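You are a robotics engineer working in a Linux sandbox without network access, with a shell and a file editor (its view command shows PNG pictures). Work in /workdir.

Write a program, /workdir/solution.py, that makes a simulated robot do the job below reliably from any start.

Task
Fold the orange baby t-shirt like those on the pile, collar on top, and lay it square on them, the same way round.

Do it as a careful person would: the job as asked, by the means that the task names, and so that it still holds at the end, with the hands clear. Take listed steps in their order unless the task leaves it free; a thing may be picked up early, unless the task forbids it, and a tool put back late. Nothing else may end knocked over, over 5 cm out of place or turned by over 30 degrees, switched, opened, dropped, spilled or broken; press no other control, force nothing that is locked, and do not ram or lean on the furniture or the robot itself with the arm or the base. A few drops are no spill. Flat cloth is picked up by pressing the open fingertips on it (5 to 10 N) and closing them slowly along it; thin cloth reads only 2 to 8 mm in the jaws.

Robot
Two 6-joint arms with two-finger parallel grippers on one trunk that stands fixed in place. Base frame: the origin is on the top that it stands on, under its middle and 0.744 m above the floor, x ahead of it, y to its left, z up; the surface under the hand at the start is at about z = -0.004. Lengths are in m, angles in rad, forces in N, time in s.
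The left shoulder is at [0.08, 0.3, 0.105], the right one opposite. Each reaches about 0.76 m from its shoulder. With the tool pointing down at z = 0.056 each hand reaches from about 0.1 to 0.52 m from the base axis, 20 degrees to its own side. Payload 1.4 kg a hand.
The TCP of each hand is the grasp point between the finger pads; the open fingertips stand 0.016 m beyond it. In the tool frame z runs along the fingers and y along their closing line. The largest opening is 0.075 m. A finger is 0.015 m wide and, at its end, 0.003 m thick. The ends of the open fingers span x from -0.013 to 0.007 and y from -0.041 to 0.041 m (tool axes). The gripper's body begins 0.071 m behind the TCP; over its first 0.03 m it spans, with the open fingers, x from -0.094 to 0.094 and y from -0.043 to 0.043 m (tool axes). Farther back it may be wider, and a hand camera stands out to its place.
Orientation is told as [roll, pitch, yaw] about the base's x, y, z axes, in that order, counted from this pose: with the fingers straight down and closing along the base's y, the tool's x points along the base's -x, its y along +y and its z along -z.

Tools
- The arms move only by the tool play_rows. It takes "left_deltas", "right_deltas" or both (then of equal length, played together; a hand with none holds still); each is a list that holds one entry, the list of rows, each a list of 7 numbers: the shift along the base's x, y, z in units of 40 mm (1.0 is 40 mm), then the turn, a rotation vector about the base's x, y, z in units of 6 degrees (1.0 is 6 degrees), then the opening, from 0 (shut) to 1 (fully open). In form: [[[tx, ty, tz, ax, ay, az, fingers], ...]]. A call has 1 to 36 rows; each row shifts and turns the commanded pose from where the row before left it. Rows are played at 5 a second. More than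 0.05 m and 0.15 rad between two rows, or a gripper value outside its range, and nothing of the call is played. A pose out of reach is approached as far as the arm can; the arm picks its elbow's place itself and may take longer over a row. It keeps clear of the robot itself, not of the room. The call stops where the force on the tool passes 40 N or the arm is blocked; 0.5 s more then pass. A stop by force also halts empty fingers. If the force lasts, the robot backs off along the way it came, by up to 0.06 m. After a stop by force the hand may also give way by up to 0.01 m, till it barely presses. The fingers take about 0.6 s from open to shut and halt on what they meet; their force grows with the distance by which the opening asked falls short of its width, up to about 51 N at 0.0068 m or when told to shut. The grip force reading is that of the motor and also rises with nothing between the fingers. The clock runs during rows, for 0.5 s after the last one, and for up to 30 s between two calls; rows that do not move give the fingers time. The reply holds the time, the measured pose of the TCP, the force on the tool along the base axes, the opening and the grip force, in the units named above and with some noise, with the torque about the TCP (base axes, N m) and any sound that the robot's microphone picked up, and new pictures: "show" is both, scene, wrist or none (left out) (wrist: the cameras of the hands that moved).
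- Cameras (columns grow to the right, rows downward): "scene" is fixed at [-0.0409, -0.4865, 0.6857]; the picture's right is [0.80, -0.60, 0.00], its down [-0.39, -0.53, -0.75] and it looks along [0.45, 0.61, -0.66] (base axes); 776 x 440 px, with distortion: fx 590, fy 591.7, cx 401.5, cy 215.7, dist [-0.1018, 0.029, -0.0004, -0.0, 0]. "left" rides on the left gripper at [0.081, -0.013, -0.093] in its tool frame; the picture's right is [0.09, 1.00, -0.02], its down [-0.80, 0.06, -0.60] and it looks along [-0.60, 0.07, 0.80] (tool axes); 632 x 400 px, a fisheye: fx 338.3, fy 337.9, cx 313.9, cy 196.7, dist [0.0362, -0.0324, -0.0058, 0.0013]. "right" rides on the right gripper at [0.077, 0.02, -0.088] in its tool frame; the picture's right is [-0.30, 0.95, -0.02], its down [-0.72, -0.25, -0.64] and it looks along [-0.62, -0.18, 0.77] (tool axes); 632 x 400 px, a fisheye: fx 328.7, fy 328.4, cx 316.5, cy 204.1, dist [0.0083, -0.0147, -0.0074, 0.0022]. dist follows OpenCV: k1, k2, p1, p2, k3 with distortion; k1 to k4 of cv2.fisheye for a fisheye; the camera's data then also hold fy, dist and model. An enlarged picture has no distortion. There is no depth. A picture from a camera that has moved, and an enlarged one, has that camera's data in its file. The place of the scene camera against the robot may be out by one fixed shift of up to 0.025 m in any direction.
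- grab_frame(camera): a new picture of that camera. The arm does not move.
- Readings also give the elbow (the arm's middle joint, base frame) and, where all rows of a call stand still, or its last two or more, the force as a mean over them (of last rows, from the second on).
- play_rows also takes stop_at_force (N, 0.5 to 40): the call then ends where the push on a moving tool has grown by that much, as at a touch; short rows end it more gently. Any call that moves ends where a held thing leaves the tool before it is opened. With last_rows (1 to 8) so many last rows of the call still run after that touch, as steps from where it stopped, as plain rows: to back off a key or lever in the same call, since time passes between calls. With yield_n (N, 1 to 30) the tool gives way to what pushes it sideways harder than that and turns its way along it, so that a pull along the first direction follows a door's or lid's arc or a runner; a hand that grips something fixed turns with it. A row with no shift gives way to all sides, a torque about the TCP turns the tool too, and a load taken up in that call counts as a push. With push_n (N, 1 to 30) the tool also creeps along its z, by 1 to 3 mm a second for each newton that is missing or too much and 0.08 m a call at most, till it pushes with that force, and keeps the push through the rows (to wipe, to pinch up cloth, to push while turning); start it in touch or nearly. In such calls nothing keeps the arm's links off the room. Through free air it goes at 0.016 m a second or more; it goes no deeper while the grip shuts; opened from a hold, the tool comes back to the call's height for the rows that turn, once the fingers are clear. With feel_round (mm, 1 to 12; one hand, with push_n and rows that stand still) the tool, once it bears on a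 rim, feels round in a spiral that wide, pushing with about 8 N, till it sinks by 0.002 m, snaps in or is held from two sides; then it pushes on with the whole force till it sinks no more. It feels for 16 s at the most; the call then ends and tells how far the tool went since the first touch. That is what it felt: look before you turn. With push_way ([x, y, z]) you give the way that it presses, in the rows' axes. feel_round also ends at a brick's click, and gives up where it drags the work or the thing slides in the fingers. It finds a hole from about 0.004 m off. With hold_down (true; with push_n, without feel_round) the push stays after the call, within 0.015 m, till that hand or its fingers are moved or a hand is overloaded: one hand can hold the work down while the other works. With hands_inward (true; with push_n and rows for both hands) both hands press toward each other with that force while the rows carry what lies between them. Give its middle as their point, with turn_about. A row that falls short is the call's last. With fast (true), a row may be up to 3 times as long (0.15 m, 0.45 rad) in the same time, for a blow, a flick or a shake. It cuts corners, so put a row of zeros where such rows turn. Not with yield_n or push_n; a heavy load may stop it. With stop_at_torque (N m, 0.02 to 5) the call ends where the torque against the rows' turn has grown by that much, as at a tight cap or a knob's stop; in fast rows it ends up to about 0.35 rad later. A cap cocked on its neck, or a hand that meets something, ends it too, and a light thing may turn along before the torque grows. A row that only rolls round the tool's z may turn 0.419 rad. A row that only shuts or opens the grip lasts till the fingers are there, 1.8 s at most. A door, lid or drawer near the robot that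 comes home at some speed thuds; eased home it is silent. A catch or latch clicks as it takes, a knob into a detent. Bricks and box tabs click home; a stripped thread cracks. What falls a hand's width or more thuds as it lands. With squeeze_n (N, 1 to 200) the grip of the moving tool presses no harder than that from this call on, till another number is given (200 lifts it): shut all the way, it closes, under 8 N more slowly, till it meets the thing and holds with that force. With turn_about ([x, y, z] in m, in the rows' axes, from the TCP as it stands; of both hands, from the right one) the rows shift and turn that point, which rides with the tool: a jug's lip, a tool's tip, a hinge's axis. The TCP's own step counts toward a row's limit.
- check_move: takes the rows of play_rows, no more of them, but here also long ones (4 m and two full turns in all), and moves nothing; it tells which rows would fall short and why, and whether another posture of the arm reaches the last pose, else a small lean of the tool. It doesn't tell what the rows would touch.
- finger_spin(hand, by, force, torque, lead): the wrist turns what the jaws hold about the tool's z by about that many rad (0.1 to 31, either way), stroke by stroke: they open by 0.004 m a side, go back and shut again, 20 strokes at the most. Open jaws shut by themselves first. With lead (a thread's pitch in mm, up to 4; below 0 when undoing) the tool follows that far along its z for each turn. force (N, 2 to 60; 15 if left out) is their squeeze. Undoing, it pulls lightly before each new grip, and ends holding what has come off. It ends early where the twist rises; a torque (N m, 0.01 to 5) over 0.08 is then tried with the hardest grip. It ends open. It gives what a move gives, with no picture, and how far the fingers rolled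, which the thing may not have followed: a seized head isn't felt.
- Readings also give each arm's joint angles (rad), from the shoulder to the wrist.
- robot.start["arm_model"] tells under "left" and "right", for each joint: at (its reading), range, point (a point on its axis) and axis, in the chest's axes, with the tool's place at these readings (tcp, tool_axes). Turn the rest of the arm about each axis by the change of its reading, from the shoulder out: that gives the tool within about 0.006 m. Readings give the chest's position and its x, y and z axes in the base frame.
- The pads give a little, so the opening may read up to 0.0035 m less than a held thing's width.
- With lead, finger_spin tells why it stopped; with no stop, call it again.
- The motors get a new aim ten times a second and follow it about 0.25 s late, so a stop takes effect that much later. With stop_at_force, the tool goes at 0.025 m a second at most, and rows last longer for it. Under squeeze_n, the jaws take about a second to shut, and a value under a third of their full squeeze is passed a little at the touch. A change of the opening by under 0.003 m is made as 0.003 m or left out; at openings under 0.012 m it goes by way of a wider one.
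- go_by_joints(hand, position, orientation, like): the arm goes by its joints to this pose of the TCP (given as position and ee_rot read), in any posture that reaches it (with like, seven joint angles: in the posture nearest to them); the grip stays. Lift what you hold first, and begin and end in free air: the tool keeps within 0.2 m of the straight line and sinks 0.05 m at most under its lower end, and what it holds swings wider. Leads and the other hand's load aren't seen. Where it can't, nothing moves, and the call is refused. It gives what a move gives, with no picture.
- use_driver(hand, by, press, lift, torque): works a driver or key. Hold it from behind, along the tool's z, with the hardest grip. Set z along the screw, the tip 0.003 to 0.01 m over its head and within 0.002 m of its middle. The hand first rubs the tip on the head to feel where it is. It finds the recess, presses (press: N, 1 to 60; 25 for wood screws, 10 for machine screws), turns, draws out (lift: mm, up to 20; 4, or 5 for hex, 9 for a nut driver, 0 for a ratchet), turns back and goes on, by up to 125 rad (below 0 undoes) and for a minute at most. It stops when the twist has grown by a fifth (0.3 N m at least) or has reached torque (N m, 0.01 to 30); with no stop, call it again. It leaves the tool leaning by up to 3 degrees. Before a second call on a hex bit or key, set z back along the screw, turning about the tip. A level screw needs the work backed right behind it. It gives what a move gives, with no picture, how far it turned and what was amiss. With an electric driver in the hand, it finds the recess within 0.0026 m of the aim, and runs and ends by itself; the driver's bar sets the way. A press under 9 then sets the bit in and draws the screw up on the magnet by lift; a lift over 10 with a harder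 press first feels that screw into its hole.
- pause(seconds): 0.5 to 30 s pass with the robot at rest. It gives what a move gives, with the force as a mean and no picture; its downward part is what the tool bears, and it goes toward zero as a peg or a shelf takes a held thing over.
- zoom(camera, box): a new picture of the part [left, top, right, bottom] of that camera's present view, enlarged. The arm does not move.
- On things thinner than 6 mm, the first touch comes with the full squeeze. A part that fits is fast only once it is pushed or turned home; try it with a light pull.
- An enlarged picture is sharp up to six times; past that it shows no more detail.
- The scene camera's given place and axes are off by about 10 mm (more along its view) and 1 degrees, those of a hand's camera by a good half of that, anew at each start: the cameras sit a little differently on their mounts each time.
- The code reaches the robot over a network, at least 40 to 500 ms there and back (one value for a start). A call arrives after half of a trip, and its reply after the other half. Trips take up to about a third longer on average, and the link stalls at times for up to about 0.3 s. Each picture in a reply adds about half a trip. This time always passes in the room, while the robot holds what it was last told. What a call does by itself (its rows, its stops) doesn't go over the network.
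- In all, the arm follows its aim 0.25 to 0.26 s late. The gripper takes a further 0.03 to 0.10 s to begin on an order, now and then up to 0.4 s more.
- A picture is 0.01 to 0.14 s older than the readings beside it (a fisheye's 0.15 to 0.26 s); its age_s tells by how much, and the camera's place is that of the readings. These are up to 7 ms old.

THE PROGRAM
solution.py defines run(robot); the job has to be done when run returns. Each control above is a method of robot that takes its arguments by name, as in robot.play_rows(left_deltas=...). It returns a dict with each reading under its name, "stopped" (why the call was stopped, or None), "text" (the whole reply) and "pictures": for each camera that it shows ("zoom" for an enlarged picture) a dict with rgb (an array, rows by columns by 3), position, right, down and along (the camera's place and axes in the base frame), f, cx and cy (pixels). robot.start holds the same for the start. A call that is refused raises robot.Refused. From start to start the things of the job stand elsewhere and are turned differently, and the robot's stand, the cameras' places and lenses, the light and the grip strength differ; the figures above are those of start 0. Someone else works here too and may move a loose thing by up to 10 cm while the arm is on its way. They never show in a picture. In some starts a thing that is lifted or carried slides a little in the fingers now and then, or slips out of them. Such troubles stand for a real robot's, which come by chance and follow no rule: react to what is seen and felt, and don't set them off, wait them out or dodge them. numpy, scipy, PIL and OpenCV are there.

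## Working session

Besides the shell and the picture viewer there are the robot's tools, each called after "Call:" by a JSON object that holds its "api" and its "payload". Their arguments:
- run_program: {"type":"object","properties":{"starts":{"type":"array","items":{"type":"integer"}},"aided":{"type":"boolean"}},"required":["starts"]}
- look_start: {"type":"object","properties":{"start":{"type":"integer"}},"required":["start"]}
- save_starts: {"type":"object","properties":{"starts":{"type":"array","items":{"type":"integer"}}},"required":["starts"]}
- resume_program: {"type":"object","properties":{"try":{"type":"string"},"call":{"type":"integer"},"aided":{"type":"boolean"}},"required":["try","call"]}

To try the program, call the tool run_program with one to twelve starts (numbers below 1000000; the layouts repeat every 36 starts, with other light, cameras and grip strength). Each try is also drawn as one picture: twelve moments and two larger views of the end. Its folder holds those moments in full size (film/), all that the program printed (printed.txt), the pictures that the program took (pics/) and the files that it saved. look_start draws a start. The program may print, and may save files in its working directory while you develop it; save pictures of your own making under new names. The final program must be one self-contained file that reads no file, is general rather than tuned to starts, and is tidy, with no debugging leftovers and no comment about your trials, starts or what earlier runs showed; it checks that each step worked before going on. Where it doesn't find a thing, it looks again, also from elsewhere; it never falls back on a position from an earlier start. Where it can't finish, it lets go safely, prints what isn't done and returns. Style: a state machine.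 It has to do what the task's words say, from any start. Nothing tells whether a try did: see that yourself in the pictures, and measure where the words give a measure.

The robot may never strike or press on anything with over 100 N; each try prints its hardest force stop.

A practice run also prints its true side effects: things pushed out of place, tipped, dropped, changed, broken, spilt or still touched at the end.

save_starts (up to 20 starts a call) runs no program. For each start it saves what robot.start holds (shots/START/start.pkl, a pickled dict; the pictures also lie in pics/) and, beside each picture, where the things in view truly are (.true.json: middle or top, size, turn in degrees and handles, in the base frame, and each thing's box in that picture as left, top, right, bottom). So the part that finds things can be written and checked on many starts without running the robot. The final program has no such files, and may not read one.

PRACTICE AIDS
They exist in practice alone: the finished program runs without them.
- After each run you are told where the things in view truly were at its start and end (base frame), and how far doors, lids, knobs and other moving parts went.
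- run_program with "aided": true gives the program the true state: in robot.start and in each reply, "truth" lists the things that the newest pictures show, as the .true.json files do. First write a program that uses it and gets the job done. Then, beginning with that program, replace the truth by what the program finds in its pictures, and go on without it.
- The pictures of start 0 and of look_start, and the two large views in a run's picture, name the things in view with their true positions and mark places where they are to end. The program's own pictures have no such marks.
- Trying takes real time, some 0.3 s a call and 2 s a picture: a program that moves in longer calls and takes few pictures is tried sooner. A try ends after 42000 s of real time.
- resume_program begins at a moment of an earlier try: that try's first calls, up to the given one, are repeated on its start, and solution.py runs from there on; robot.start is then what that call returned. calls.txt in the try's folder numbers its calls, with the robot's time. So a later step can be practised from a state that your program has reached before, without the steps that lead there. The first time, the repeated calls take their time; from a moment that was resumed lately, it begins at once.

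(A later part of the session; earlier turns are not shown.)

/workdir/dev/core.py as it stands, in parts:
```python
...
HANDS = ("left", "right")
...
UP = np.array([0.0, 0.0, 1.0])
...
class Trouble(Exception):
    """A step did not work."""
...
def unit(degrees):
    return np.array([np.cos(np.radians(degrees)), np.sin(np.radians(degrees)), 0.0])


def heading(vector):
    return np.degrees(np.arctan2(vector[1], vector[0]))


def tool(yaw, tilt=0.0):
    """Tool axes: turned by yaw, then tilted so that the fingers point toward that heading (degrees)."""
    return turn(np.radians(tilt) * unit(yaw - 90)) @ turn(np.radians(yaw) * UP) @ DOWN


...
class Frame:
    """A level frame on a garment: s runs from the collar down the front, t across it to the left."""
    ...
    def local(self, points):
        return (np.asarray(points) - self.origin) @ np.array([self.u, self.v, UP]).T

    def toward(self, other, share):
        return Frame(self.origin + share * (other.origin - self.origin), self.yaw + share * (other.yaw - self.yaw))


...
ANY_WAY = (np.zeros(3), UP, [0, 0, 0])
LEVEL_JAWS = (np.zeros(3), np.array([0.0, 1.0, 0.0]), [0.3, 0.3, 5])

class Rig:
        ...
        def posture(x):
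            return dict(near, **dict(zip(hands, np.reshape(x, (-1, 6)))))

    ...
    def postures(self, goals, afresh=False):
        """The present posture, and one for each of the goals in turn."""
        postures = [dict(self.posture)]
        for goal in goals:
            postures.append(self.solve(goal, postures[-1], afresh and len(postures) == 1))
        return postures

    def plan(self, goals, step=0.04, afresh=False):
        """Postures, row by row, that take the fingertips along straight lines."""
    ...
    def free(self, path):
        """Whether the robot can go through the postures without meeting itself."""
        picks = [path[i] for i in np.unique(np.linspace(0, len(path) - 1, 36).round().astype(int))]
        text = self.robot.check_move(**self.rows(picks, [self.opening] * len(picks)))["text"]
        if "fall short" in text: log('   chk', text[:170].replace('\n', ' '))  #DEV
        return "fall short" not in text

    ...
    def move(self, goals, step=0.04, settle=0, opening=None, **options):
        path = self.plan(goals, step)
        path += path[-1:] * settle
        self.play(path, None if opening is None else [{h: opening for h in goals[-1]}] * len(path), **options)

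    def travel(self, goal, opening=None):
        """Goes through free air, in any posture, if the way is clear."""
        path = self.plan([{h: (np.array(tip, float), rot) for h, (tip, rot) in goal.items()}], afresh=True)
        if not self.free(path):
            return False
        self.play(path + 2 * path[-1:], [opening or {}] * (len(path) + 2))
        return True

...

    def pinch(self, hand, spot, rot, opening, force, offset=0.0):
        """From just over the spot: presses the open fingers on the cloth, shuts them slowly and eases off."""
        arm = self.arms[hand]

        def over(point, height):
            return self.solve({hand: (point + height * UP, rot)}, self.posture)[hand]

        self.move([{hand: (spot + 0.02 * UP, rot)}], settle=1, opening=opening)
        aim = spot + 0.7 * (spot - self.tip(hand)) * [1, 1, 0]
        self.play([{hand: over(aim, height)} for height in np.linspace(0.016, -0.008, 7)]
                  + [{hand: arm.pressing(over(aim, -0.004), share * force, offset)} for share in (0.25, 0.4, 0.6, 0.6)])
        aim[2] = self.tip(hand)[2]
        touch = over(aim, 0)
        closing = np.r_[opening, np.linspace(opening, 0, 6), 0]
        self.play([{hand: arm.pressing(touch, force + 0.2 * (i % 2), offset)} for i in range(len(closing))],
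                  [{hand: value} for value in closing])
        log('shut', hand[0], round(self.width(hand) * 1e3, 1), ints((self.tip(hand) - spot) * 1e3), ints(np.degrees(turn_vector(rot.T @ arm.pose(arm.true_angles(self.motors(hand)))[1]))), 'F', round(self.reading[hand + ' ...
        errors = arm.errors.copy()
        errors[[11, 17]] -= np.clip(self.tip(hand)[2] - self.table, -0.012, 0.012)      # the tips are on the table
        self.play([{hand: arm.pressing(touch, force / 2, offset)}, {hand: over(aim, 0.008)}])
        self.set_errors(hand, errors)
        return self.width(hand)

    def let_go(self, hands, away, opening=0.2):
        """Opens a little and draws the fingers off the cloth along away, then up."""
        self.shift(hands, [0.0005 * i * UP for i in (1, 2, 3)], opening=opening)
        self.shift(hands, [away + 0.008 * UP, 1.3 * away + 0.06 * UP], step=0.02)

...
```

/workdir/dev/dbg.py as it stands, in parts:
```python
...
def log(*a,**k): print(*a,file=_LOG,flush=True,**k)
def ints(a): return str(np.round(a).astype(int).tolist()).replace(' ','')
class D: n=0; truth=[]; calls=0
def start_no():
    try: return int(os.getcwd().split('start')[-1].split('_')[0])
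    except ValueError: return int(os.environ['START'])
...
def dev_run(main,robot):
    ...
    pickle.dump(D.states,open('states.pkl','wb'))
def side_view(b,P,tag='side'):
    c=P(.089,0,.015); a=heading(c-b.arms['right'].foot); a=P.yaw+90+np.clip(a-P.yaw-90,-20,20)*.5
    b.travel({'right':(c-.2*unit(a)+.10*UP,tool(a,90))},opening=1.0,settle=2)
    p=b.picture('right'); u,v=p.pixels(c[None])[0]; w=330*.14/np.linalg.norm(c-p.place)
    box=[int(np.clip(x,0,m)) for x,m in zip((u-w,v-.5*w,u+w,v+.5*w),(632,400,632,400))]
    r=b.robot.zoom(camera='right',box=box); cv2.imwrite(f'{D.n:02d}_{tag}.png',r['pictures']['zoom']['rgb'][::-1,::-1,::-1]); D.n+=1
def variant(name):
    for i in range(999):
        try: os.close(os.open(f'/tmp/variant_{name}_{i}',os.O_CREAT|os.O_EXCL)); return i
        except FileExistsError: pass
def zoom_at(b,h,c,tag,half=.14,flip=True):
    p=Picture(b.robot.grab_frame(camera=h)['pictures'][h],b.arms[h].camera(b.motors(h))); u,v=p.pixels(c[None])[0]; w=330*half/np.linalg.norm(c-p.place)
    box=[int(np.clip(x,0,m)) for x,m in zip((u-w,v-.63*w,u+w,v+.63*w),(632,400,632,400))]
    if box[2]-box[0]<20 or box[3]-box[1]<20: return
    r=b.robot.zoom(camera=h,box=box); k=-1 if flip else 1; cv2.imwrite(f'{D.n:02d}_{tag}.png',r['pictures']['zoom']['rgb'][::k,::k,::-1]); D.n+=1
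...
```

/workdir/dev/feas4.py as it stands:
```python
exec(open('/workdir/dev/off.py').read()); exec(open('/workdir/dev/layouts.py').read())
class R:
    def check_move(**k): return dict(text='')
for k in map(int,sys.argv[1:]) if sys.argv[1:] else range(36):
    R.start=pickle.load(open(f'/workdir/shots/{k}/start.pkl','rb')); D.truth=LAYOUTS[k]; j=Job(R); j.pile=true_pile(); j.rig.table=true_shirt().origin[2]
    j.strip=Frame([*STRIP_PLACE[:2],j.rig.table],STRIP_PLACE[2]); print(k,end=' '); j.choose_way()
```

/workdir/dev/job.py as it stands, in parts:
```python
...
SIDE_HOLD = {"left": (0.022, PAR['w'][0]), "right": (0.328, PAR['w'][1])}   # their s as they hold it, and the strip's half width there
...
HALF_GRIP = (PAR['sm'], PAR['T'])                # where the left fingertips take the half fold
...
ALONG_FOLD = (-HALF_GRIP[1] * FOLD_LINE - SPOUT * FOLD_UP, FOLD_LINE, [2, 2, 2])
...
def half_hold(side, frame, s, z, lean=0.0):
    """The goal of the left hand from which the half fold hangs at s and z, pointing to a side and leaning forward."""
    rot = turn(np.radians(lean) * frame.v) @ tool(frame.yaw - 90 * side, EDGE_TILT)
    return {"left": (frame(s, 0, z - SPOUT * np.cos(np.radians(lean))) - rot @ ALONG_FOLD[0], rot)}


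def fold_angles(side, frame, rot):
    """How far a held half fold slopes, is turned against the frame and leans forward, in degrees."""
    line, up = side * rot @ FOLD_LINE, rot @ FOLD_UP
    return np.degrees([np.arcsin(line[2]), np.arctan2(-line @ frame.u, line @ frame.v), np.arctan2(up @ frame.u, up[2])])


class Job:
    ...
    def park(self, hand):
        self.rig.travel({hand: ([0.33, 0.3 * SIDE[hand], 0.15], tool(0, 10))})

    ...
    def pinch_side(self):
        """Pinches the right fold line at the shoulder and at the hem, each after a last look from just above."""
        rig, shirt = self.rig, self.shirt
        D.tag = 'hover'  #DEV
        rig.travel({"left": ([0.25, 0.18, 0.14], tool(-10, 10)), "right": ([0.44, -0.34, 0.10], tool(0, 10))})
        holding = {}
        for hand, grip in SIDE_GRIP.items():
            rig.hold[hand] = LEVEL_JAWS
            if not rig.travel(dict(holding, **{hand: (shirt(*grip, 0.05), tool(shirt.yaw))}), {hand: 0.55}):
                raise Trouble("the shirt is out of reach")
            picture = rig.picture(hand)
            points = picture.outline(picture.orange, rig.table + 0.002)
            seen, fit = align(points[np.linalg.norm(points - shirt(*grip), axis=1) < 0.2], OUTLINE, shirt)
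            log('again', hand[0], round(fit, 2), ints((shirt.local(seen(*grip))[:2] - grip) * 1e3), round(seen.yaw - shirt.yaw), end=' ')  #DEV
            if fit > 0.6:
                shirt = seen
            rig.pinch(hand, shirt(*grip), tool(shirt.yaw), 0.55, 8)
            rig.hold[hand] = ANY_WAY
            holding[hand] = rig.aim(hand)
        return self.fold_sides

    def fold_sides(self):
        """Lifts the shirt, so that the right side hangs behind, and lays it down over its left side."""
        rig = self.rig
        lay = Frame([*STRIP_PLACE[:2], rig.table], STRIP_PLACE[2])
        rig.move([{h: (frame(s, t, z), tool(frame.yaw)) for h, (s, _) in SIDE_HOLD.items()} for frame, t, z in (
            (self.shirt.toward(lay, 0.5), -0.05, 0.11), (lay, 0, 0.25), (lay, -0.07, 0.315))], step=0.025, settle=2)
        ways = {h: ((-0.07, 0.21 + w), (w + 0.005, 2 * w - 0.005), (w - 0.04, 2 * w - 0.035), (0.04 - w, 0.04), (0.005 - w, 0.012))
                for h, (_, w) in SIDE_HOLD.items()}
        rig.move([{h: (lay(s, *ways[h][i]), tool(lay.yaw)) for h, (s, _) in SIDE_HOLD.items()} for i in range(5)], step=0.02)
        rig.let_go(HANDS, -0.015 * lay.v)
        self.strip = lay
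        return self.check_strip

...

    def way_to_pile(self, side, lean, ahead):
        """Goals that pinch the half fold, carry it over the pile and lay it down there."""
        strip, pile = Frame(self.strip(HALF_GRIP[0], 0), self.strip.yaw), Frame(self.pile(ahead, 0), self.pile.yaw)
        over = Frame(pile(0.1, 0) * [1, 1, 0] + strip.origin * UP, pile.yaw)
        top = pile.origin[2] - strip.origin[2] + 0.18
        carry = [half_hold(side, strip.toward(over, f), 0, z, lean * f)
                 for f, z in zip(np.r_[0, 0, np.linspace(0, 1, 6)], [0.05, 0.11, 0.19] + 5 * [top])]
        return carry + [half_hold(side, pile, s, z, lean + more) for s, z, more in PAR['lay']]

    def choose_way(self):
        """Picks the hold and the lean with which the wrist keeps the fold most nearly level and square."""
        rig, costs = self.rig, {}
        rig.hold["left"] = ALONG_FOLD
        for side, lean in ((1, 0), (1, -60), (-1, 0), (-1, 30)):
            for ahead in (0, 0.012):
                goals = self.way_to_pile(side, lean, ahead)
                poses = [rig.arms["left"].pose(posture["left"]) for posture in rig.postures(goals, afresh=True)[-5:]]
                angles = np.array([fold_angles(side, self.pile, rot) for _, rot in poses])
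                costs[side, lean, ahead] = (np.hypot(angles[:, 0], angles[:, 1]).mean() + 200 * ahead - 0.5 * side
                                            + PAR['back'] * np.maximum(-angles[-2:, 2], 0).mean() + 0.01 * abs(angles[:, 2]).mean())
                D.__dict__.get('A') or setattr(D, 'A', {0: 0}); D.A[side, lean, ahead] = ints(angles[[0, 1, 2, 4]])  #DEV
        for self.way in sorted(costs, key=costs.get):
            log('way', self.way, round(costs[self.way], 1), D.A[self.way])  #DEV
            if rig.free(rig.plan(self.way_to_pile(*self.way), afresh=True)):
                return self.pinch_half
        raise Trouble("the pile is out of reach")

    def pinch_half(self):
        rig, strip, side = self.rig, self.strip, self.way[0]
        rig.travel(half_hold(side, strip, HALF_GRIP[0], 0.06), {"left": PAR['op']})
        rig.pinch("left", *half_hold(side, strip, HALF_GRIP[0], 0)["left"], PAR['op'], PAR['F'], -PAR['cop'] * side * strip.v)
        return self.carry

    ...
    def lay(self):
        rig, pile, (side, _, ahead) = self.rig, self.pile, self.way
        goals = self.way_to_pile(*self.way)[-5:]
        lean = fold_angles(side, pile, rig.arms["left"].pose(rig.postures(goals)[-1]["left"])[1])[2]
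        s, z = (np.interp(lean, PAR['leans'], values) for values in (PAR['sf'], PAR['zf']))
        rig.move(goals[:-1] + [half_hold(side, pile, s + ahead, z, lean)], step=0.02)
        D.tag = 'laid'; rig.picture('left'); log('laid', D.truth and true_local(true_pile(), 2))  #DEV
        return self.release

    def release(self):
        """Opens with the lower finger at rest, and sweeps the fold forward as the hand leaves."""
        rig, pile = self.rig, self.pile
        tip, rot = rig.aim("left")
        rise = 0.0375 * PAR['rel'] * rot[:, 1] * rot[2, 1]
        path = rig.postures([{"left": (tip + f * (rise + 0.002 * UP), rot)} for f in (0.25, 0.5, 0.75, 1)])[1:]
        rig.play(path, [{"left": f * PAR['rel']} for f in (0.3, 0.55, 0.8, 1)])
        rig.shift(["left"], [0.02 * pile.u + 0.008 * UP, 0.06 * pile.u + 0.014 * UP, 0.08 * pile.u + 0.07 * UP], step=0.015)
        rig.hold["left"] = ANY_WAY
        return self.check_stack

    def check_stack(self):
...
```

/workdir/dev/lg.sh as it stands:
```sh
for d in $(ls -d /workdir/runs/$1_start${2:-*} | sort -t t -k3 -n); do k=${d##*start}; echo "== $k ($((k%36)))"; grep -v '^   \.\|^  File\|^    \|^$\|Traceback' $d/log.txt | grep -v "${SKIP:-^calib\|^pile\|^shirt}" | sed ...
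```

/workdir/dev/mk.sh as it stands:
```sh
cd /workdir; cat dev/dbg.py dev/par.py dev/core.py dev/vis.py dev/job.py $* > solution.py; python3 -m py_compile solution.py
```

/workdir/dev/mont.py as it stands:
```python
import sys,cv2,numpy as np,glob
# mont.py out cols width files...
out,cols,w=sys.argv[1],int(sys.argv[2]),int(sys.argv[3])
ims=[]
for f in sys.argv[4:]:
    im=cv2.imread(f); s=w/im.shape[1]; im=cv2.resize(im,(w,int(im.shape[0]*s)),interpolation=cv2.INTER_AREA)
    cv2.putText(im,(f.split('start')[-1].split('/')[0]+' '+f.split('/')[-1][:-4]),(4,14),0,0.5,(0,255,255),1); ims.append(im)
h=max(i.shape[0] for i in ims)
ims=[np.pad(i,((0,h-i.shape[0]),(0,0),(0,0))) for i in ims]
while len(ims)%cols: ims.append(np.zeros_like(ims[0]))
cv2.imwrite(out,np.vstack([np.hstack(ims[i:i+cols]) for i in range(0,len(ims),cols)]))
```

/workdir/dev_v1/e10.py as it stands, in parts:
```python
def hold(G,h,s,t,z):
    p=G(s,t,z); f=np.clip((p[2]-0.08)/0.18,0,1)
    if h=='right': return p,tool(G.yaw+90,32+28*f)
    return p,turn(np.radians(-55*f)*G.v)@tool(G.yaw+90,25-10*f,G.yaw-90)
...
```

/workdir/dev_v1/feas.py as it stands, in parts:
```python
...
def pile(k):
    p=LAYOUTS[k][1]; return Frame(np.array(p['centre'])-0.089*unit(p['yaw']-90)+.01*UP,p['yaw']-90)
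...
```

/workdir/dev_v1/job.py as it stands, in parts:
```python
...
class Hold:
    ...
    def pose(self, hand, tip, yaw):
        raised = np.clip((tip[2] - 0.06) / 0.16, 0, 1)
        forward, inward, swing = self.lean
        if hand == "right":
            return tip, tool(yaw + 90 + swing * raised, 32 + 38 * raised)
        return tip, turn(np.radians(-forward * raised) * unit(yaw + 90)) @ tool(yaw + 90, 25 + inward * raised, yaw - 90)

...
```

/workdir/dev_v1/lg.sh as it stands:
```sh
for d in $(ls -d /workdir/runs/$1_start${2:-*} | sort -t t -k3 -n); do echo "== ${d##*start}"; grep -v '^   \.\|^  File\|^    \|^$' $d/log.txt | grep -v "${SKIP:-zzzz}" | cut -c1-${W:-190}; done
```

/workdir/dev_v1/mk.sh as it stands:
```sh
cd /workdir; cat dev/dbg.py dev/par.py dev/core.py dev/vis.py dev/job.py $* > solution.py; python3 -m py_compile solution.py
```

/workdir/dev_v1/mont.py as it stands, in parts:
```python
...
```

```bash
cd /workdir && python3 - <<'E'
import re
c=open('dev/core.py').read()
c=c.replace("np.array([0.0, 1.0, 0.0]), [0.3, 0.3, 5])","np.array([0.0, 1.0, 0.0]), [2, 2, 5])")
c=c.replace("def pinch(self, hand, spot, rot, opening, force, offset=0.0):","def pinch(self, hand, spot, rot, opening, force, offset=0.0, other_goal=()):")
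c=c.replace("self.move([{hand: (spot + 0.02 * UP, rot)}], settle=1, opening=opening)","self.opening[hand] = opening\n        self.move([dict(other_goal, **{hand: (spot + 0.02 * UP, rot)})], settle=1)")
open('dev/core.py','w').write(c)
j=open('dev/job.py').read()
j=j.replace("tool(shirt.yaw), 0.55, 8)","tool(shirt.yaw), 0.55, 8, other_goal=holding)")
a=j.index("        ways = {h: ((-0.07"); b=j.index("        rig.let_go(HANDS")
j=j[:a]+'''        ways = {h: [(s, -0.07 - 0.3 * lag, 0.285), (s - 0.1 * lag, 0.02 - lag, 0.195), (s, w + 0.005, 2 * w - 0.005),
                    (s, 0.085 - w, 0.065), (s, 0.04 - w, 0.03), (s, 0.005 - w, 0.012)]
                for (h, (s, w)), lag in zip(SIDE_HOLD.items(), (0, 0.065))}
        rig.move([{h: (lay(*ways[h][i]), tool(lay.yaw)) for h in HANDS} for i in range(6)], step=0.02)
'''+j[b:]
j=j.replace("((1, 0), (1, -60), (-1, 0), (-1, 30))","((1, 0), (1, -60), (1, 75), (-1, 0), (-1, 30))")
j=j.replace('''        rig.move(goals[:-1] + [half_hold(side, pile, s + ahead, z, lean)], step=0.02)
''','''        goals = goals[:-1] + [half_hold(side, pile, s + ahead, z, lean)]
        if PAR['watch']:  #DEV
            watch(rig, pile)  #DEV
            for goal in goals[1:]: rig.move([goal], step=0.02); zoom_at(rig, 'right', pile(.07, 0, .05), 'w', .17)  #DEV
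            goals = goals[-1:]  #DEV
        rig.move(goals, step=0.02)
''')
j=j.replace('''        rig.hold["left"] = ANY_WAY
        return self.check_stack''','''        rig.hold["left"] = ANY_WAY
        if PAR['watch']: zoom_at(rig, 'right', pile(.07, 0, .05), 'w', .17); self.park('right')  #DEV
        return self.check_stack''')
open('dev/job.py','w').write(j)
d=open('dev/dbg.py').read()
a=d.index("def side_view"); b=d.index("def variant"); d=d[:a]+d[b:]
d+='''def watch(b,P):
    c=P(.07,0,.05); a=heading(c-np.array([.3,-.3,0])); a+=np.clip(P.yaw+90-a,-12,25); d=max(.3,np.linalg.norm(c-b.arms['right'].foot)-.45)
    b.travel({'right':(c-d*unit(a)+.08*UP,tool(a,60))},{'right':1.}); zoom_at(b,'right',c,'w',.17)
'''
open('dev/dbg.py','w').write(d)
E
cat > dev/par.py <<'E'
PAR=dict(g=(.078,.062),sh=.324,w=(.077,.065),T=.05,tilt=36,op=.8,F=20,cop=.04,sm=.168,back=.08,rel=.5,watch=1,
 lay=((.0,.165,0),(-.01,.135,0),(.05,.115,0),(.115,.065,15),(.15,.03,25)),leans=(-80,-40,0,40,80),sf=(.142,.155,.155,.141,.131),zf=(.065,.04,.022,.03,.045))
_V={"lay=((.0,.165,0),(-.025,.135,0),(.01,.085,0),(.09,.06,15),(.15,.03,25))":(160,163,155,159,170,162)}
for _v,_ks in _V.items():
    if start_no() in _ks: PAR.update(eval('dict(%s)'%_v)); log(_v)
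def run(robot): dev_run(main,robot)
E
bash dev/mk.sh; time python3 dev/feas4.py 16 18 19 3
```

```text
16 way (1, 0, 0) 12.1 [[22,15,30],[19,8,44],[9,5,41],[1,1,38]]
18 way (1, 0, 0) 16.3 [[26,21,65],[19,20,70],[13,3,76],[1,1,71]]
19 way (1, -60, 0) 5.7 [[0,0,-78],[0,0,-79],[0,0,-74],[0,1,-63]]
3 way (1, 0, 0) 7.6 [[12,11,28],[11,7,39],[5,4,37],[0,1,33]]
real	0m8.420s
user	0m8.456s
sys	0m0.102s
```

Call:
{"api": "run_program", "payload": {"starts": [124,160], "aided": true}}

```text
start 124: the program ran to its end; ended at 136 s after 99 calls; force stops 0; side effects: none; picture: runs/041_start124/film.png
truly, at the start (base frame, m): orange baby t-shirt middle [0.243, 0.023, -0.002], its own corners (two of the hem, then the upper outer ends) [[0.369, -0.165, -0.002], [0.46, 0.088, 0.0], [0.231, 0.249, -0.001], [0.09, -0.144, -0.001]], the middle of its top edge [0.092, 0.077, -0.003], 100% lying open; folded blue baby t-shirt middle [0.258, 0.385, 0.046], turned 50.0 degrees; folded yellow baby t-shirt middle [0.254, 0.383, 0.026], turned 51.0 degrees; folded green baby t-shirt middle [0.262, 0.383, 0.006], turned 48.0 degrees
truly, at the end (base frame, m): orange baby t-shirt middle [0.269, 0.383, 0.074], its own corners (two of the hem, then the upper outer ends) [[0.237, 0.393, 0.057], [0.239, 0.428, 0.057], [0.223, 0.375, 0.087], [0.252, 0.429, 0.08]], the middle of its top edge [0.222, 0.439, 0.06], 25% lying open; folded blue baby t-shirt middle [0.258, 0.385, 0.046], turned 50.0 degrees; folded yellow baby t-shirt middle [0.254, 0.383, 0.026], turned 51.0 degrees; folded green baby t-shirt middle [0.262, 0.383, 0.006], turned 48.0 degrees

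start 160: the program ran to its end; ended at 143 s after 100 calls; force stops 0; side effects: none; picture: runs/041_start160/film.png
truly, at the start (base frame, m): orange baby t-shirt middle [0.243, 0.023, -0.002], its own corners (two of the hem, then the upper outer ends) [[0.369, -0.165, -0.002], [0.46, 0.088, 0.0], [0.231, 0.249, -0.001], [0.09, -0.144, -0.001]], the middle of its top edge [0.092, 0.077, -0.003], 100% lying open; folded blue baby t-shirt middle [0.258, 0.385, 0.046], turned 50.0 degrees; folded yellow baby t-shirt middle [0.254, 0.383, 0.026], turned 51.0 degrees; folded green baby t-shirt middle [0.262, 0.383, 0.006], turned 48.0 degrees
truly, at the end (base frame, m): orange baby t-shirt middle [0.263, 0.382, 0.073], its own corners (two of the hem, then the upper outer ends) [[0.234, 0.409, 0.057], [0.243, 0.448, 0.058], [0.222, 0.369, 0.077], [0.214, 0.425, 0.079]], the middle of its top edge [0.198, 0.438, 0.076], 27% lying open; folded blue baby t-shirt middle [0.258, 0.385, 0.046], turned 50.0 degrees; folded yellow baby t-shirt middle [0.254, 0.383, 0.026], turned 51.0 degrees; folded green baby t-shirt middle [0.262, 0.383, 0.006], turned 48.0 degrees
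```

```bash
cd /workdir && SKIP='^calib\|^pile\|^shirt\|^again\|^laid' bash dev/lg.sh 041; python3 dev/mont.py dev/m2.png 3 520 runs/041_*/*_w.png; python3 dev/tv.py 4 390 blue 0.012 .15 runs/041_*/*_end_left.pkl; python3 -c "
import cv2,numpy as np; cv2.imwrite('dev/m.png',np.vstack([cv2.imread('dev/m2.png'),cv2.imread('dev/m.png')]))"
```

```text
== 124 (16)
shut l 3.4 [3,-1,-1] [0,22,0] F 8
shut r 3.0 [3,0,-5] [0,5,1] F 6
strip [338,134,130,125] [[325,-11],[335,0],[100,-43],[60,12],[-1,8]]
way (1,0,0) 11.6 [[21,15,29],[19,8,43],[9,5,40],[1,1,36]]
shut l 7.6 [-6,0,-1] [0,0,1] F 18
hang [[24,-14,-146],[4,19,-150],[16,-22,-99],[-11,32,-95],[-37,19,-145]]
end [[68,-7],[47,21],[69,-30],[56,30],[27,18]] top 0.045 mid [99,6,18] blue [0,0,0,0]
== 160 (16)
lay=((.0,.165,0),(-.025,.135,0),(.01,.085,0),(.09,.06,15),(.15,.03,25))
shut l 3.4 [3,-3,-2] [0,21,0] F 6
shut r 2.8 [2,-1,-2] [0,7,0] F 7
strip [336,150,138,122] [[327,-10],[330,-7],[108,-33],[66,16],[0,6]]
way (1,0,0) 10.8 [[20,15,27],[20,8,45],[5,2,59],[1,1,34]]
shut l 6.2 [-6,1,-1] [0,0,1] F 21
hang [[27,-11,-142],[12,36,-145],[24,-40,-84],[-6,24,-109],[-33,5,-148]]
end [[55,3],[37,39],[72,-35],[30,2],[9,2]] top 0.048 mid [95,1,17] blue [0,0,0,0]
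```

View /workdir/dev/m.png

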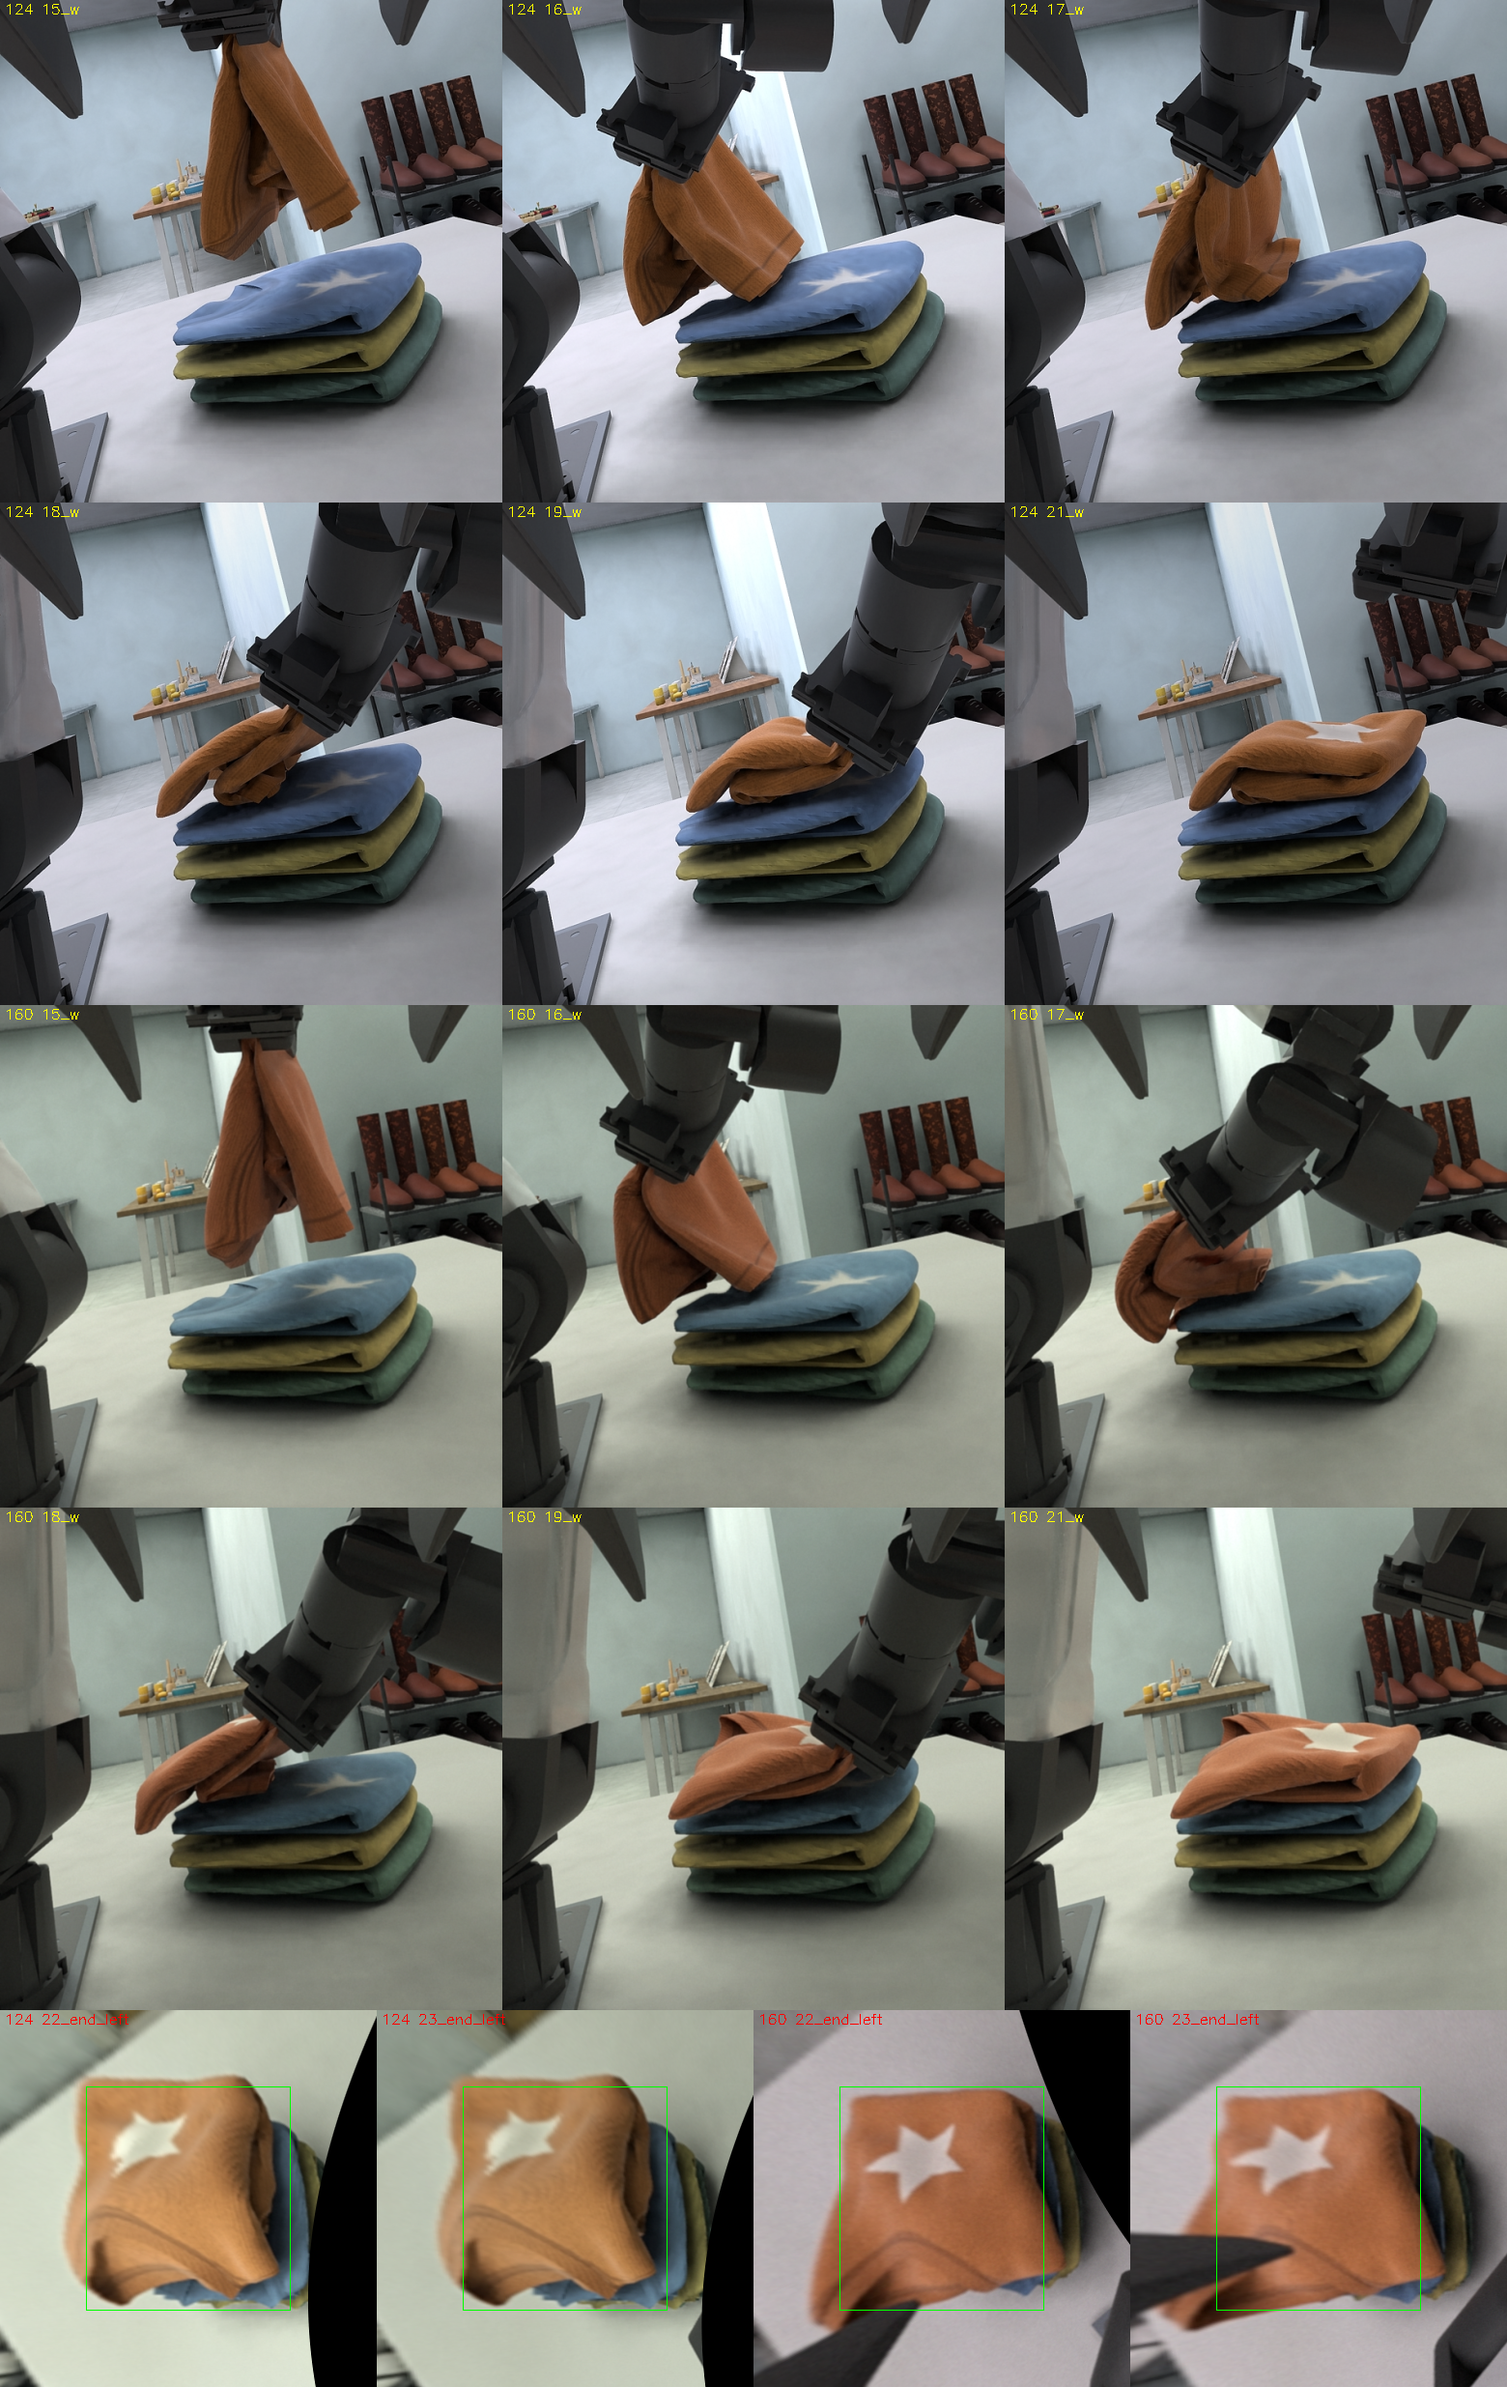

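```bash
cd /workdir && python3 - <<'E'
j=open('dev/job.py').read()
a=j.index("        ways = {h: [(s, -0.07"); b=j.index("        rig.let_go(HANDS")
j=j[:a]+'''        (s, w), (hem, v) = SIDE_HOLD.values()
        ways = {"left": [(s, -0.07, 0.287), (s, 0.03, 0.195), (s, w + 0.005, 2 * w - 0.005),
                         (s, 0.08 - w, 0.082), (s, 0.04 - w, 0.04), (s, 0.005 - w, 0.012)],
                "right": [(hem, -0.09, 0.285), (hem - 0.008, -0.04, 0.195), (hem, v + 0.005, 2 * v - 0.005),
                          (hem, 0.085 - v, 0.068), (hem, 0.04 - v, 0.032), (hem, 0.005 - v, 0.012)]}
        rig.move([{h: (lay(*ways[h][i]), tool(lay.yaw)) for h in HANDS} for i in range(6)], step=0.02)
'''+j[b:]
a=j.index("    def way_to_pile"); b=j.index("    def pinch_half")
j=j[:a]+'''    def way_to_pile(self, side, lean, manner):
        """Goals that lift the half fold, carry it over the pile and lay it down there."""
        strip, pile = Frame(self.strip(HALF_GRIP[0], 0), self.strip.yaw), self.pile
        over = Frame(pile(0.1, 0) * [1, 1, 0] + strip.origin * UP, pile.yaw)
        top = pile.origin[2] - strip.origin[2] + 0.19
        carry = [half_hold(side, strip.toward(over, f), 0, z, lean * f)
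                 for f, z in zip(np.r_[0, 0, np.linspace(0, 1, 6)], [0.05, 0.11, 0.19] + 5 * [top])]
        return carry + [half_hold(side, pile, s, z, lean + more) for s, z, more in PAR[manner]]

    def choose_way(self):
        """Picks the hold and the lean with which the wrist keeps the fold most nearly level and square."""
        rig, pile, costs = self.rig, self.pile, {}
        rig.hold["left"] = ALONG_FOLD
        s, t, _ = pile.local(rig.arms["left"].foot)
        room = np.hypot(max(-0.085 - s, 0), max(abs(t) - 0.08, 0))
        manner = "drape" if room > PAR['room'] else "touch"
        for side, lean in ((1, 0), (1, -60), (1, 75), (-1, 0), (-1, 30)):
            goals = self.way_to_pile(side, lean, manner)
            poses = [rig.arms["left"].pose(posture["left"]) for posture in rig.postures(goals, afresh=True)[-5:]]
            angles = np.array([fold_angles(side, pile, rot) for _, rot in poses])
            costs[side, lean, manner] = (np.average(np.hypot(angles[:, 0], angles[:, 1]), weights=[1, 1, 2, 3, 3]) - 0.5 * side
                                         + PAR['back'] * np.maximum(-angles[-2:, 2], 0).mean() + 0.01 * abs(angles[:, 2]).mean())
            D.__dict__.get('A') or setattr(D, 'A', {0: 0}); D.A[side, lean, manner] = ints(angles)  #DEV
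        for self.way in sorted(costs, key=costs.get):
            log('way', *self.way, round(room * 1e3), round(costs[self.way], 1), D.A[self.way])  #DEV
            if rig.free(rig.plan(self.way_to_pile(*self.way), afresh=True)):
                return self.pinch_half
        raise Trouble("the pile is out of reach")

'''+j[b:]
j=j.replace("(side, _, ahead) = self.rig, self.pile, self.way","side = self.rig, self.pile, self.way[0]").replace("s + ahead","s")
j=j.replace('''            watch(rig, pile)  #DEV
            for goal in goals[1:]:''','''            rig.move(goals[:2], step=0.02); watch(rig, pile)  #DEV
            for goal in goals[2:4]:''')
open('dev/job.py','w').write(j)
E
cat > dev/par.py <<'E'
PAR=dict(g=(.078,.062),sh=.324,w=(.077,.068),T=.05,tilt=36,op=.8,F=20,cop=.04,sm=.168,back=.08,rel=.5,watch=1,room=.045,
 drape=((-.05,.195,0),(-.05,.115,0),(.035,.11,0),(.10,.085,15),(.15,.03,25)),touch=((.0,.185,-25),(-.005,.145,-30),(.06,.115,-25),(.12,.065,0),(.15,.03,25)),
 leans=(-80,-40,0,40,80),sf=(.142,.155,.155,.141,.131),zf=(.065,.04,.022,.03,.045))
_V={}
for _v,_ks in _V.items():
    if start_no() in _ks: PAR.update(eval('dict(%s)'%_v)); log(_v)
def run(robot): dev_run(main,robot)
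E
bash dev/mk.sh; python3 dev/feas4.py
```

```text
0 way -1 0 drape 96 3.9 [[16,14,-30],[9,6,-23],[0,0,-1],[0,0,8],[0,0,16]]
1 way 1 0 drape 144 3.6 [[12,14,15],[8,5,42],[2,3,33],[1,1,25],[0,0,25]]
2 way 1 0 drape 250 -0.3 [[0,0,-1],[0,0,0],[0,0,0],[0,0,6],[0,0,5]]
3 way 1 0 drape 141 6.0 [[20,17,26],[11,4,54],[6,4,41],[1,2,39],[0,1,33]]
4 way 1 0 drape 182 -0.2 [[0,-1,-28],[0,0,-3],[0,0,0],[0,0,3],[0,0,7]]
5 way -1 0 touch 41 6.2 [[20,19,-30],[22,16,-24],[0,0,-25],[0,0,0],[0,0,18]]
6 way 1 0 drape 156 -0.1 [[1,2,3],[0,1,9],[0,0,0],[0,0,15],[0,0,22]]
7 way -1 0 drape 67 1.5 [[-4,-7,-13],[-1,-1,12],[0,0,0],[0,0,15],[0,0,25]]
8 way 1 0 drape 245 -0.3 [[0,0,0],[0,0,0],[0,0,0],[0,0,7],[0,0,6]]
9 way 1 0 drape 148 0.9 [[-6,-8,-46],[-1,-1,-21],[0,0,-3],[0,0,2],[0,0,8]]
10 way 1 -60 drape 286 5.7 [[0,0,-79],[0,0,-79],[0,0,-72],[0,0,-67],[0,0,-62]]
11 way 1 -60 drape 288 9.2 [[0,11,-87],[0,11,-87],[0,0,-86],[0,0,-81],[0,0,-78]]
12 way 1 0 touch 24 0.4 [[-5,0,-18],[-3,-1,-9],[0,0,-25],[0,0,0],[0,0,25]]
13 way -1 0 drape 123 1.4 [[4,4,-36],[0,0,-10],[0,0,0],[0,0,9],[0,0,15]]
14 way 1 0 drape 85 3.0 [[14,15,2],[8,5,31],[1,1,21],[0,0,15],[0,0,25]]
15 way 1 0 drape 80 5.5 [[17,27,3],[15,11,27],[3,2,29],[0,0,18],[0,0,25]]
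16 way 1 0 drape 113 8.6 [[34,23,40],[15,0,70],[10,4,45],[2,1,46],[1,1,38]]
17 way 1 0 drape 158 0.2 [[2,3,5],[1,1,17],[0,0,0],[0,0,15],[0,0,23]]
18 way 1 0 drape 161 14.0 [[32,38,59],[15,30,72],[12,6,77],[7,0,72],[1,1,71]]
19 way 1 -60 drape 234 5.9 [[0,0,-83],[0,0,-83],[0,0,-75],[0,0,-68],[0,1,-63]]
20 way -1 0 drape 51 2.5 [[2,-1,-54],[14,-2,-44],[0,0,-3],[0,0,12],[0,0,22]]
21 way 1 0 touch 33 4.1 [[-16,-15,-29],[-18,-12,-23],[0,0,-25],[0,0,0],[0,0,21]]
22 way 1 0 touch 0 1.3 [[-3,-5,-55],[-7,-7,-47],[0,0,-25],[0,0,0],[0,0,25]]
23 way 1 0 drape 71 -0.2 [[-1,2,-17],[0,0,0],[0,0,0],[0,0,15],[0,0,25]]
24 way 1 -60 drape 396 6.4 [[0,0,-82],[0,0,-82],[0,0,-78],[0,0,-74],[0,0,-71]]
25 way 1 0 drape 136 -0.4 [[0,0,-8],[0,0,0],[0,0,0],[0,0,15],[0,0,20]]
26 way 1 0 drape 109 5.2 [[19,19,15],[12,5,44],[4,3,36],[1,1,29],[0,0,25]]
27 way 1 0 drape 120 -0.3 [[0,-1,-25],[0,0,-1],[0,0,0],[0,0,12],[0,0,17]]
28 way -1 0 drape 174 0.7 [[0,0,-10],[0,0,0],[0,0,0],[0,0,10],[0,0,13]]
29 way 1 0 drape 251 0.3 [[0,0,-23],[0,0,-3],[0,0,-4],[0,0,-5],[0,0,-4]]
30 way 1 0 drape 142 -0.3 [[0,0,-15],[0,0,0],[0,0,0],[0,0,13],[0,0,16]]
31 way 1 -60 drape 235 6.9 [[0,3,-87],[0,3,-87],[0,0,-81],[0,0,-74],[0,0,-69]]
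32 way 1 0 drape 103 2.4 [[-14,-12,-29],[-7,-4,-24],[0,0,0],[0,0,8],[0,0,16]]
33 way 1 -60 drape 192 4.1 [[0,0,-77],[0,0,-77],[0,0,-64],[0,0,-52],[0,0,-41]]
34 way -1 0 drape 87 3.9 [[15,13,-29],[11,6,-19],[0,0,-1],[0,0,9],[0,0,17]]
35 way 1 0 drape 75 0.8 [[-9,-6,-24],[-1,-1,-15],[0,0,0],[0,0,14],[0,0,22]]
```

```bash
cd /workdir && sed -n '/def lay/,/def release/p' dev/job.py; python3 -m pyflakes solution.py 2>&1 | head
```

```text
    def lay(self):
        rig, pile, side = self.rig, self.pile, self.way[0]
        goals = self.way_to_pile(*self.way)[-5:]
        lean = fold_angles(side, pile, rig.arms["left"].pose(rig.postures(goals)[-1]["left"])[1])[2]
        s, z = (np.interp(lean, PAR['leans'], values) for values in (PAR['sf'], PAR['zf']))
        goals = goals[:-1] + [half_hold(side, pile, s, z, lean)]
        if PAR['watch']:  #DEV
            rig.move(goals[:2], step=0.02); watch(rig, pile)  #DEV
            for goal in goals[2:4]: rig.move([goal], step=0.02); zoom_at(rig, 'right', pile(.07, 0, .05), 'w', .17)  #DEV
            goals = goals[-1:]  #DEV
        rig.move(goals, step=0.02)
        D.tag = 'laid'; rig.picture('left'); log('laid', D.truth and true_local(true_pile(), 2))  #DEV
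        return self.release

    def release(self):
python3.13: No module named pyflakes
```

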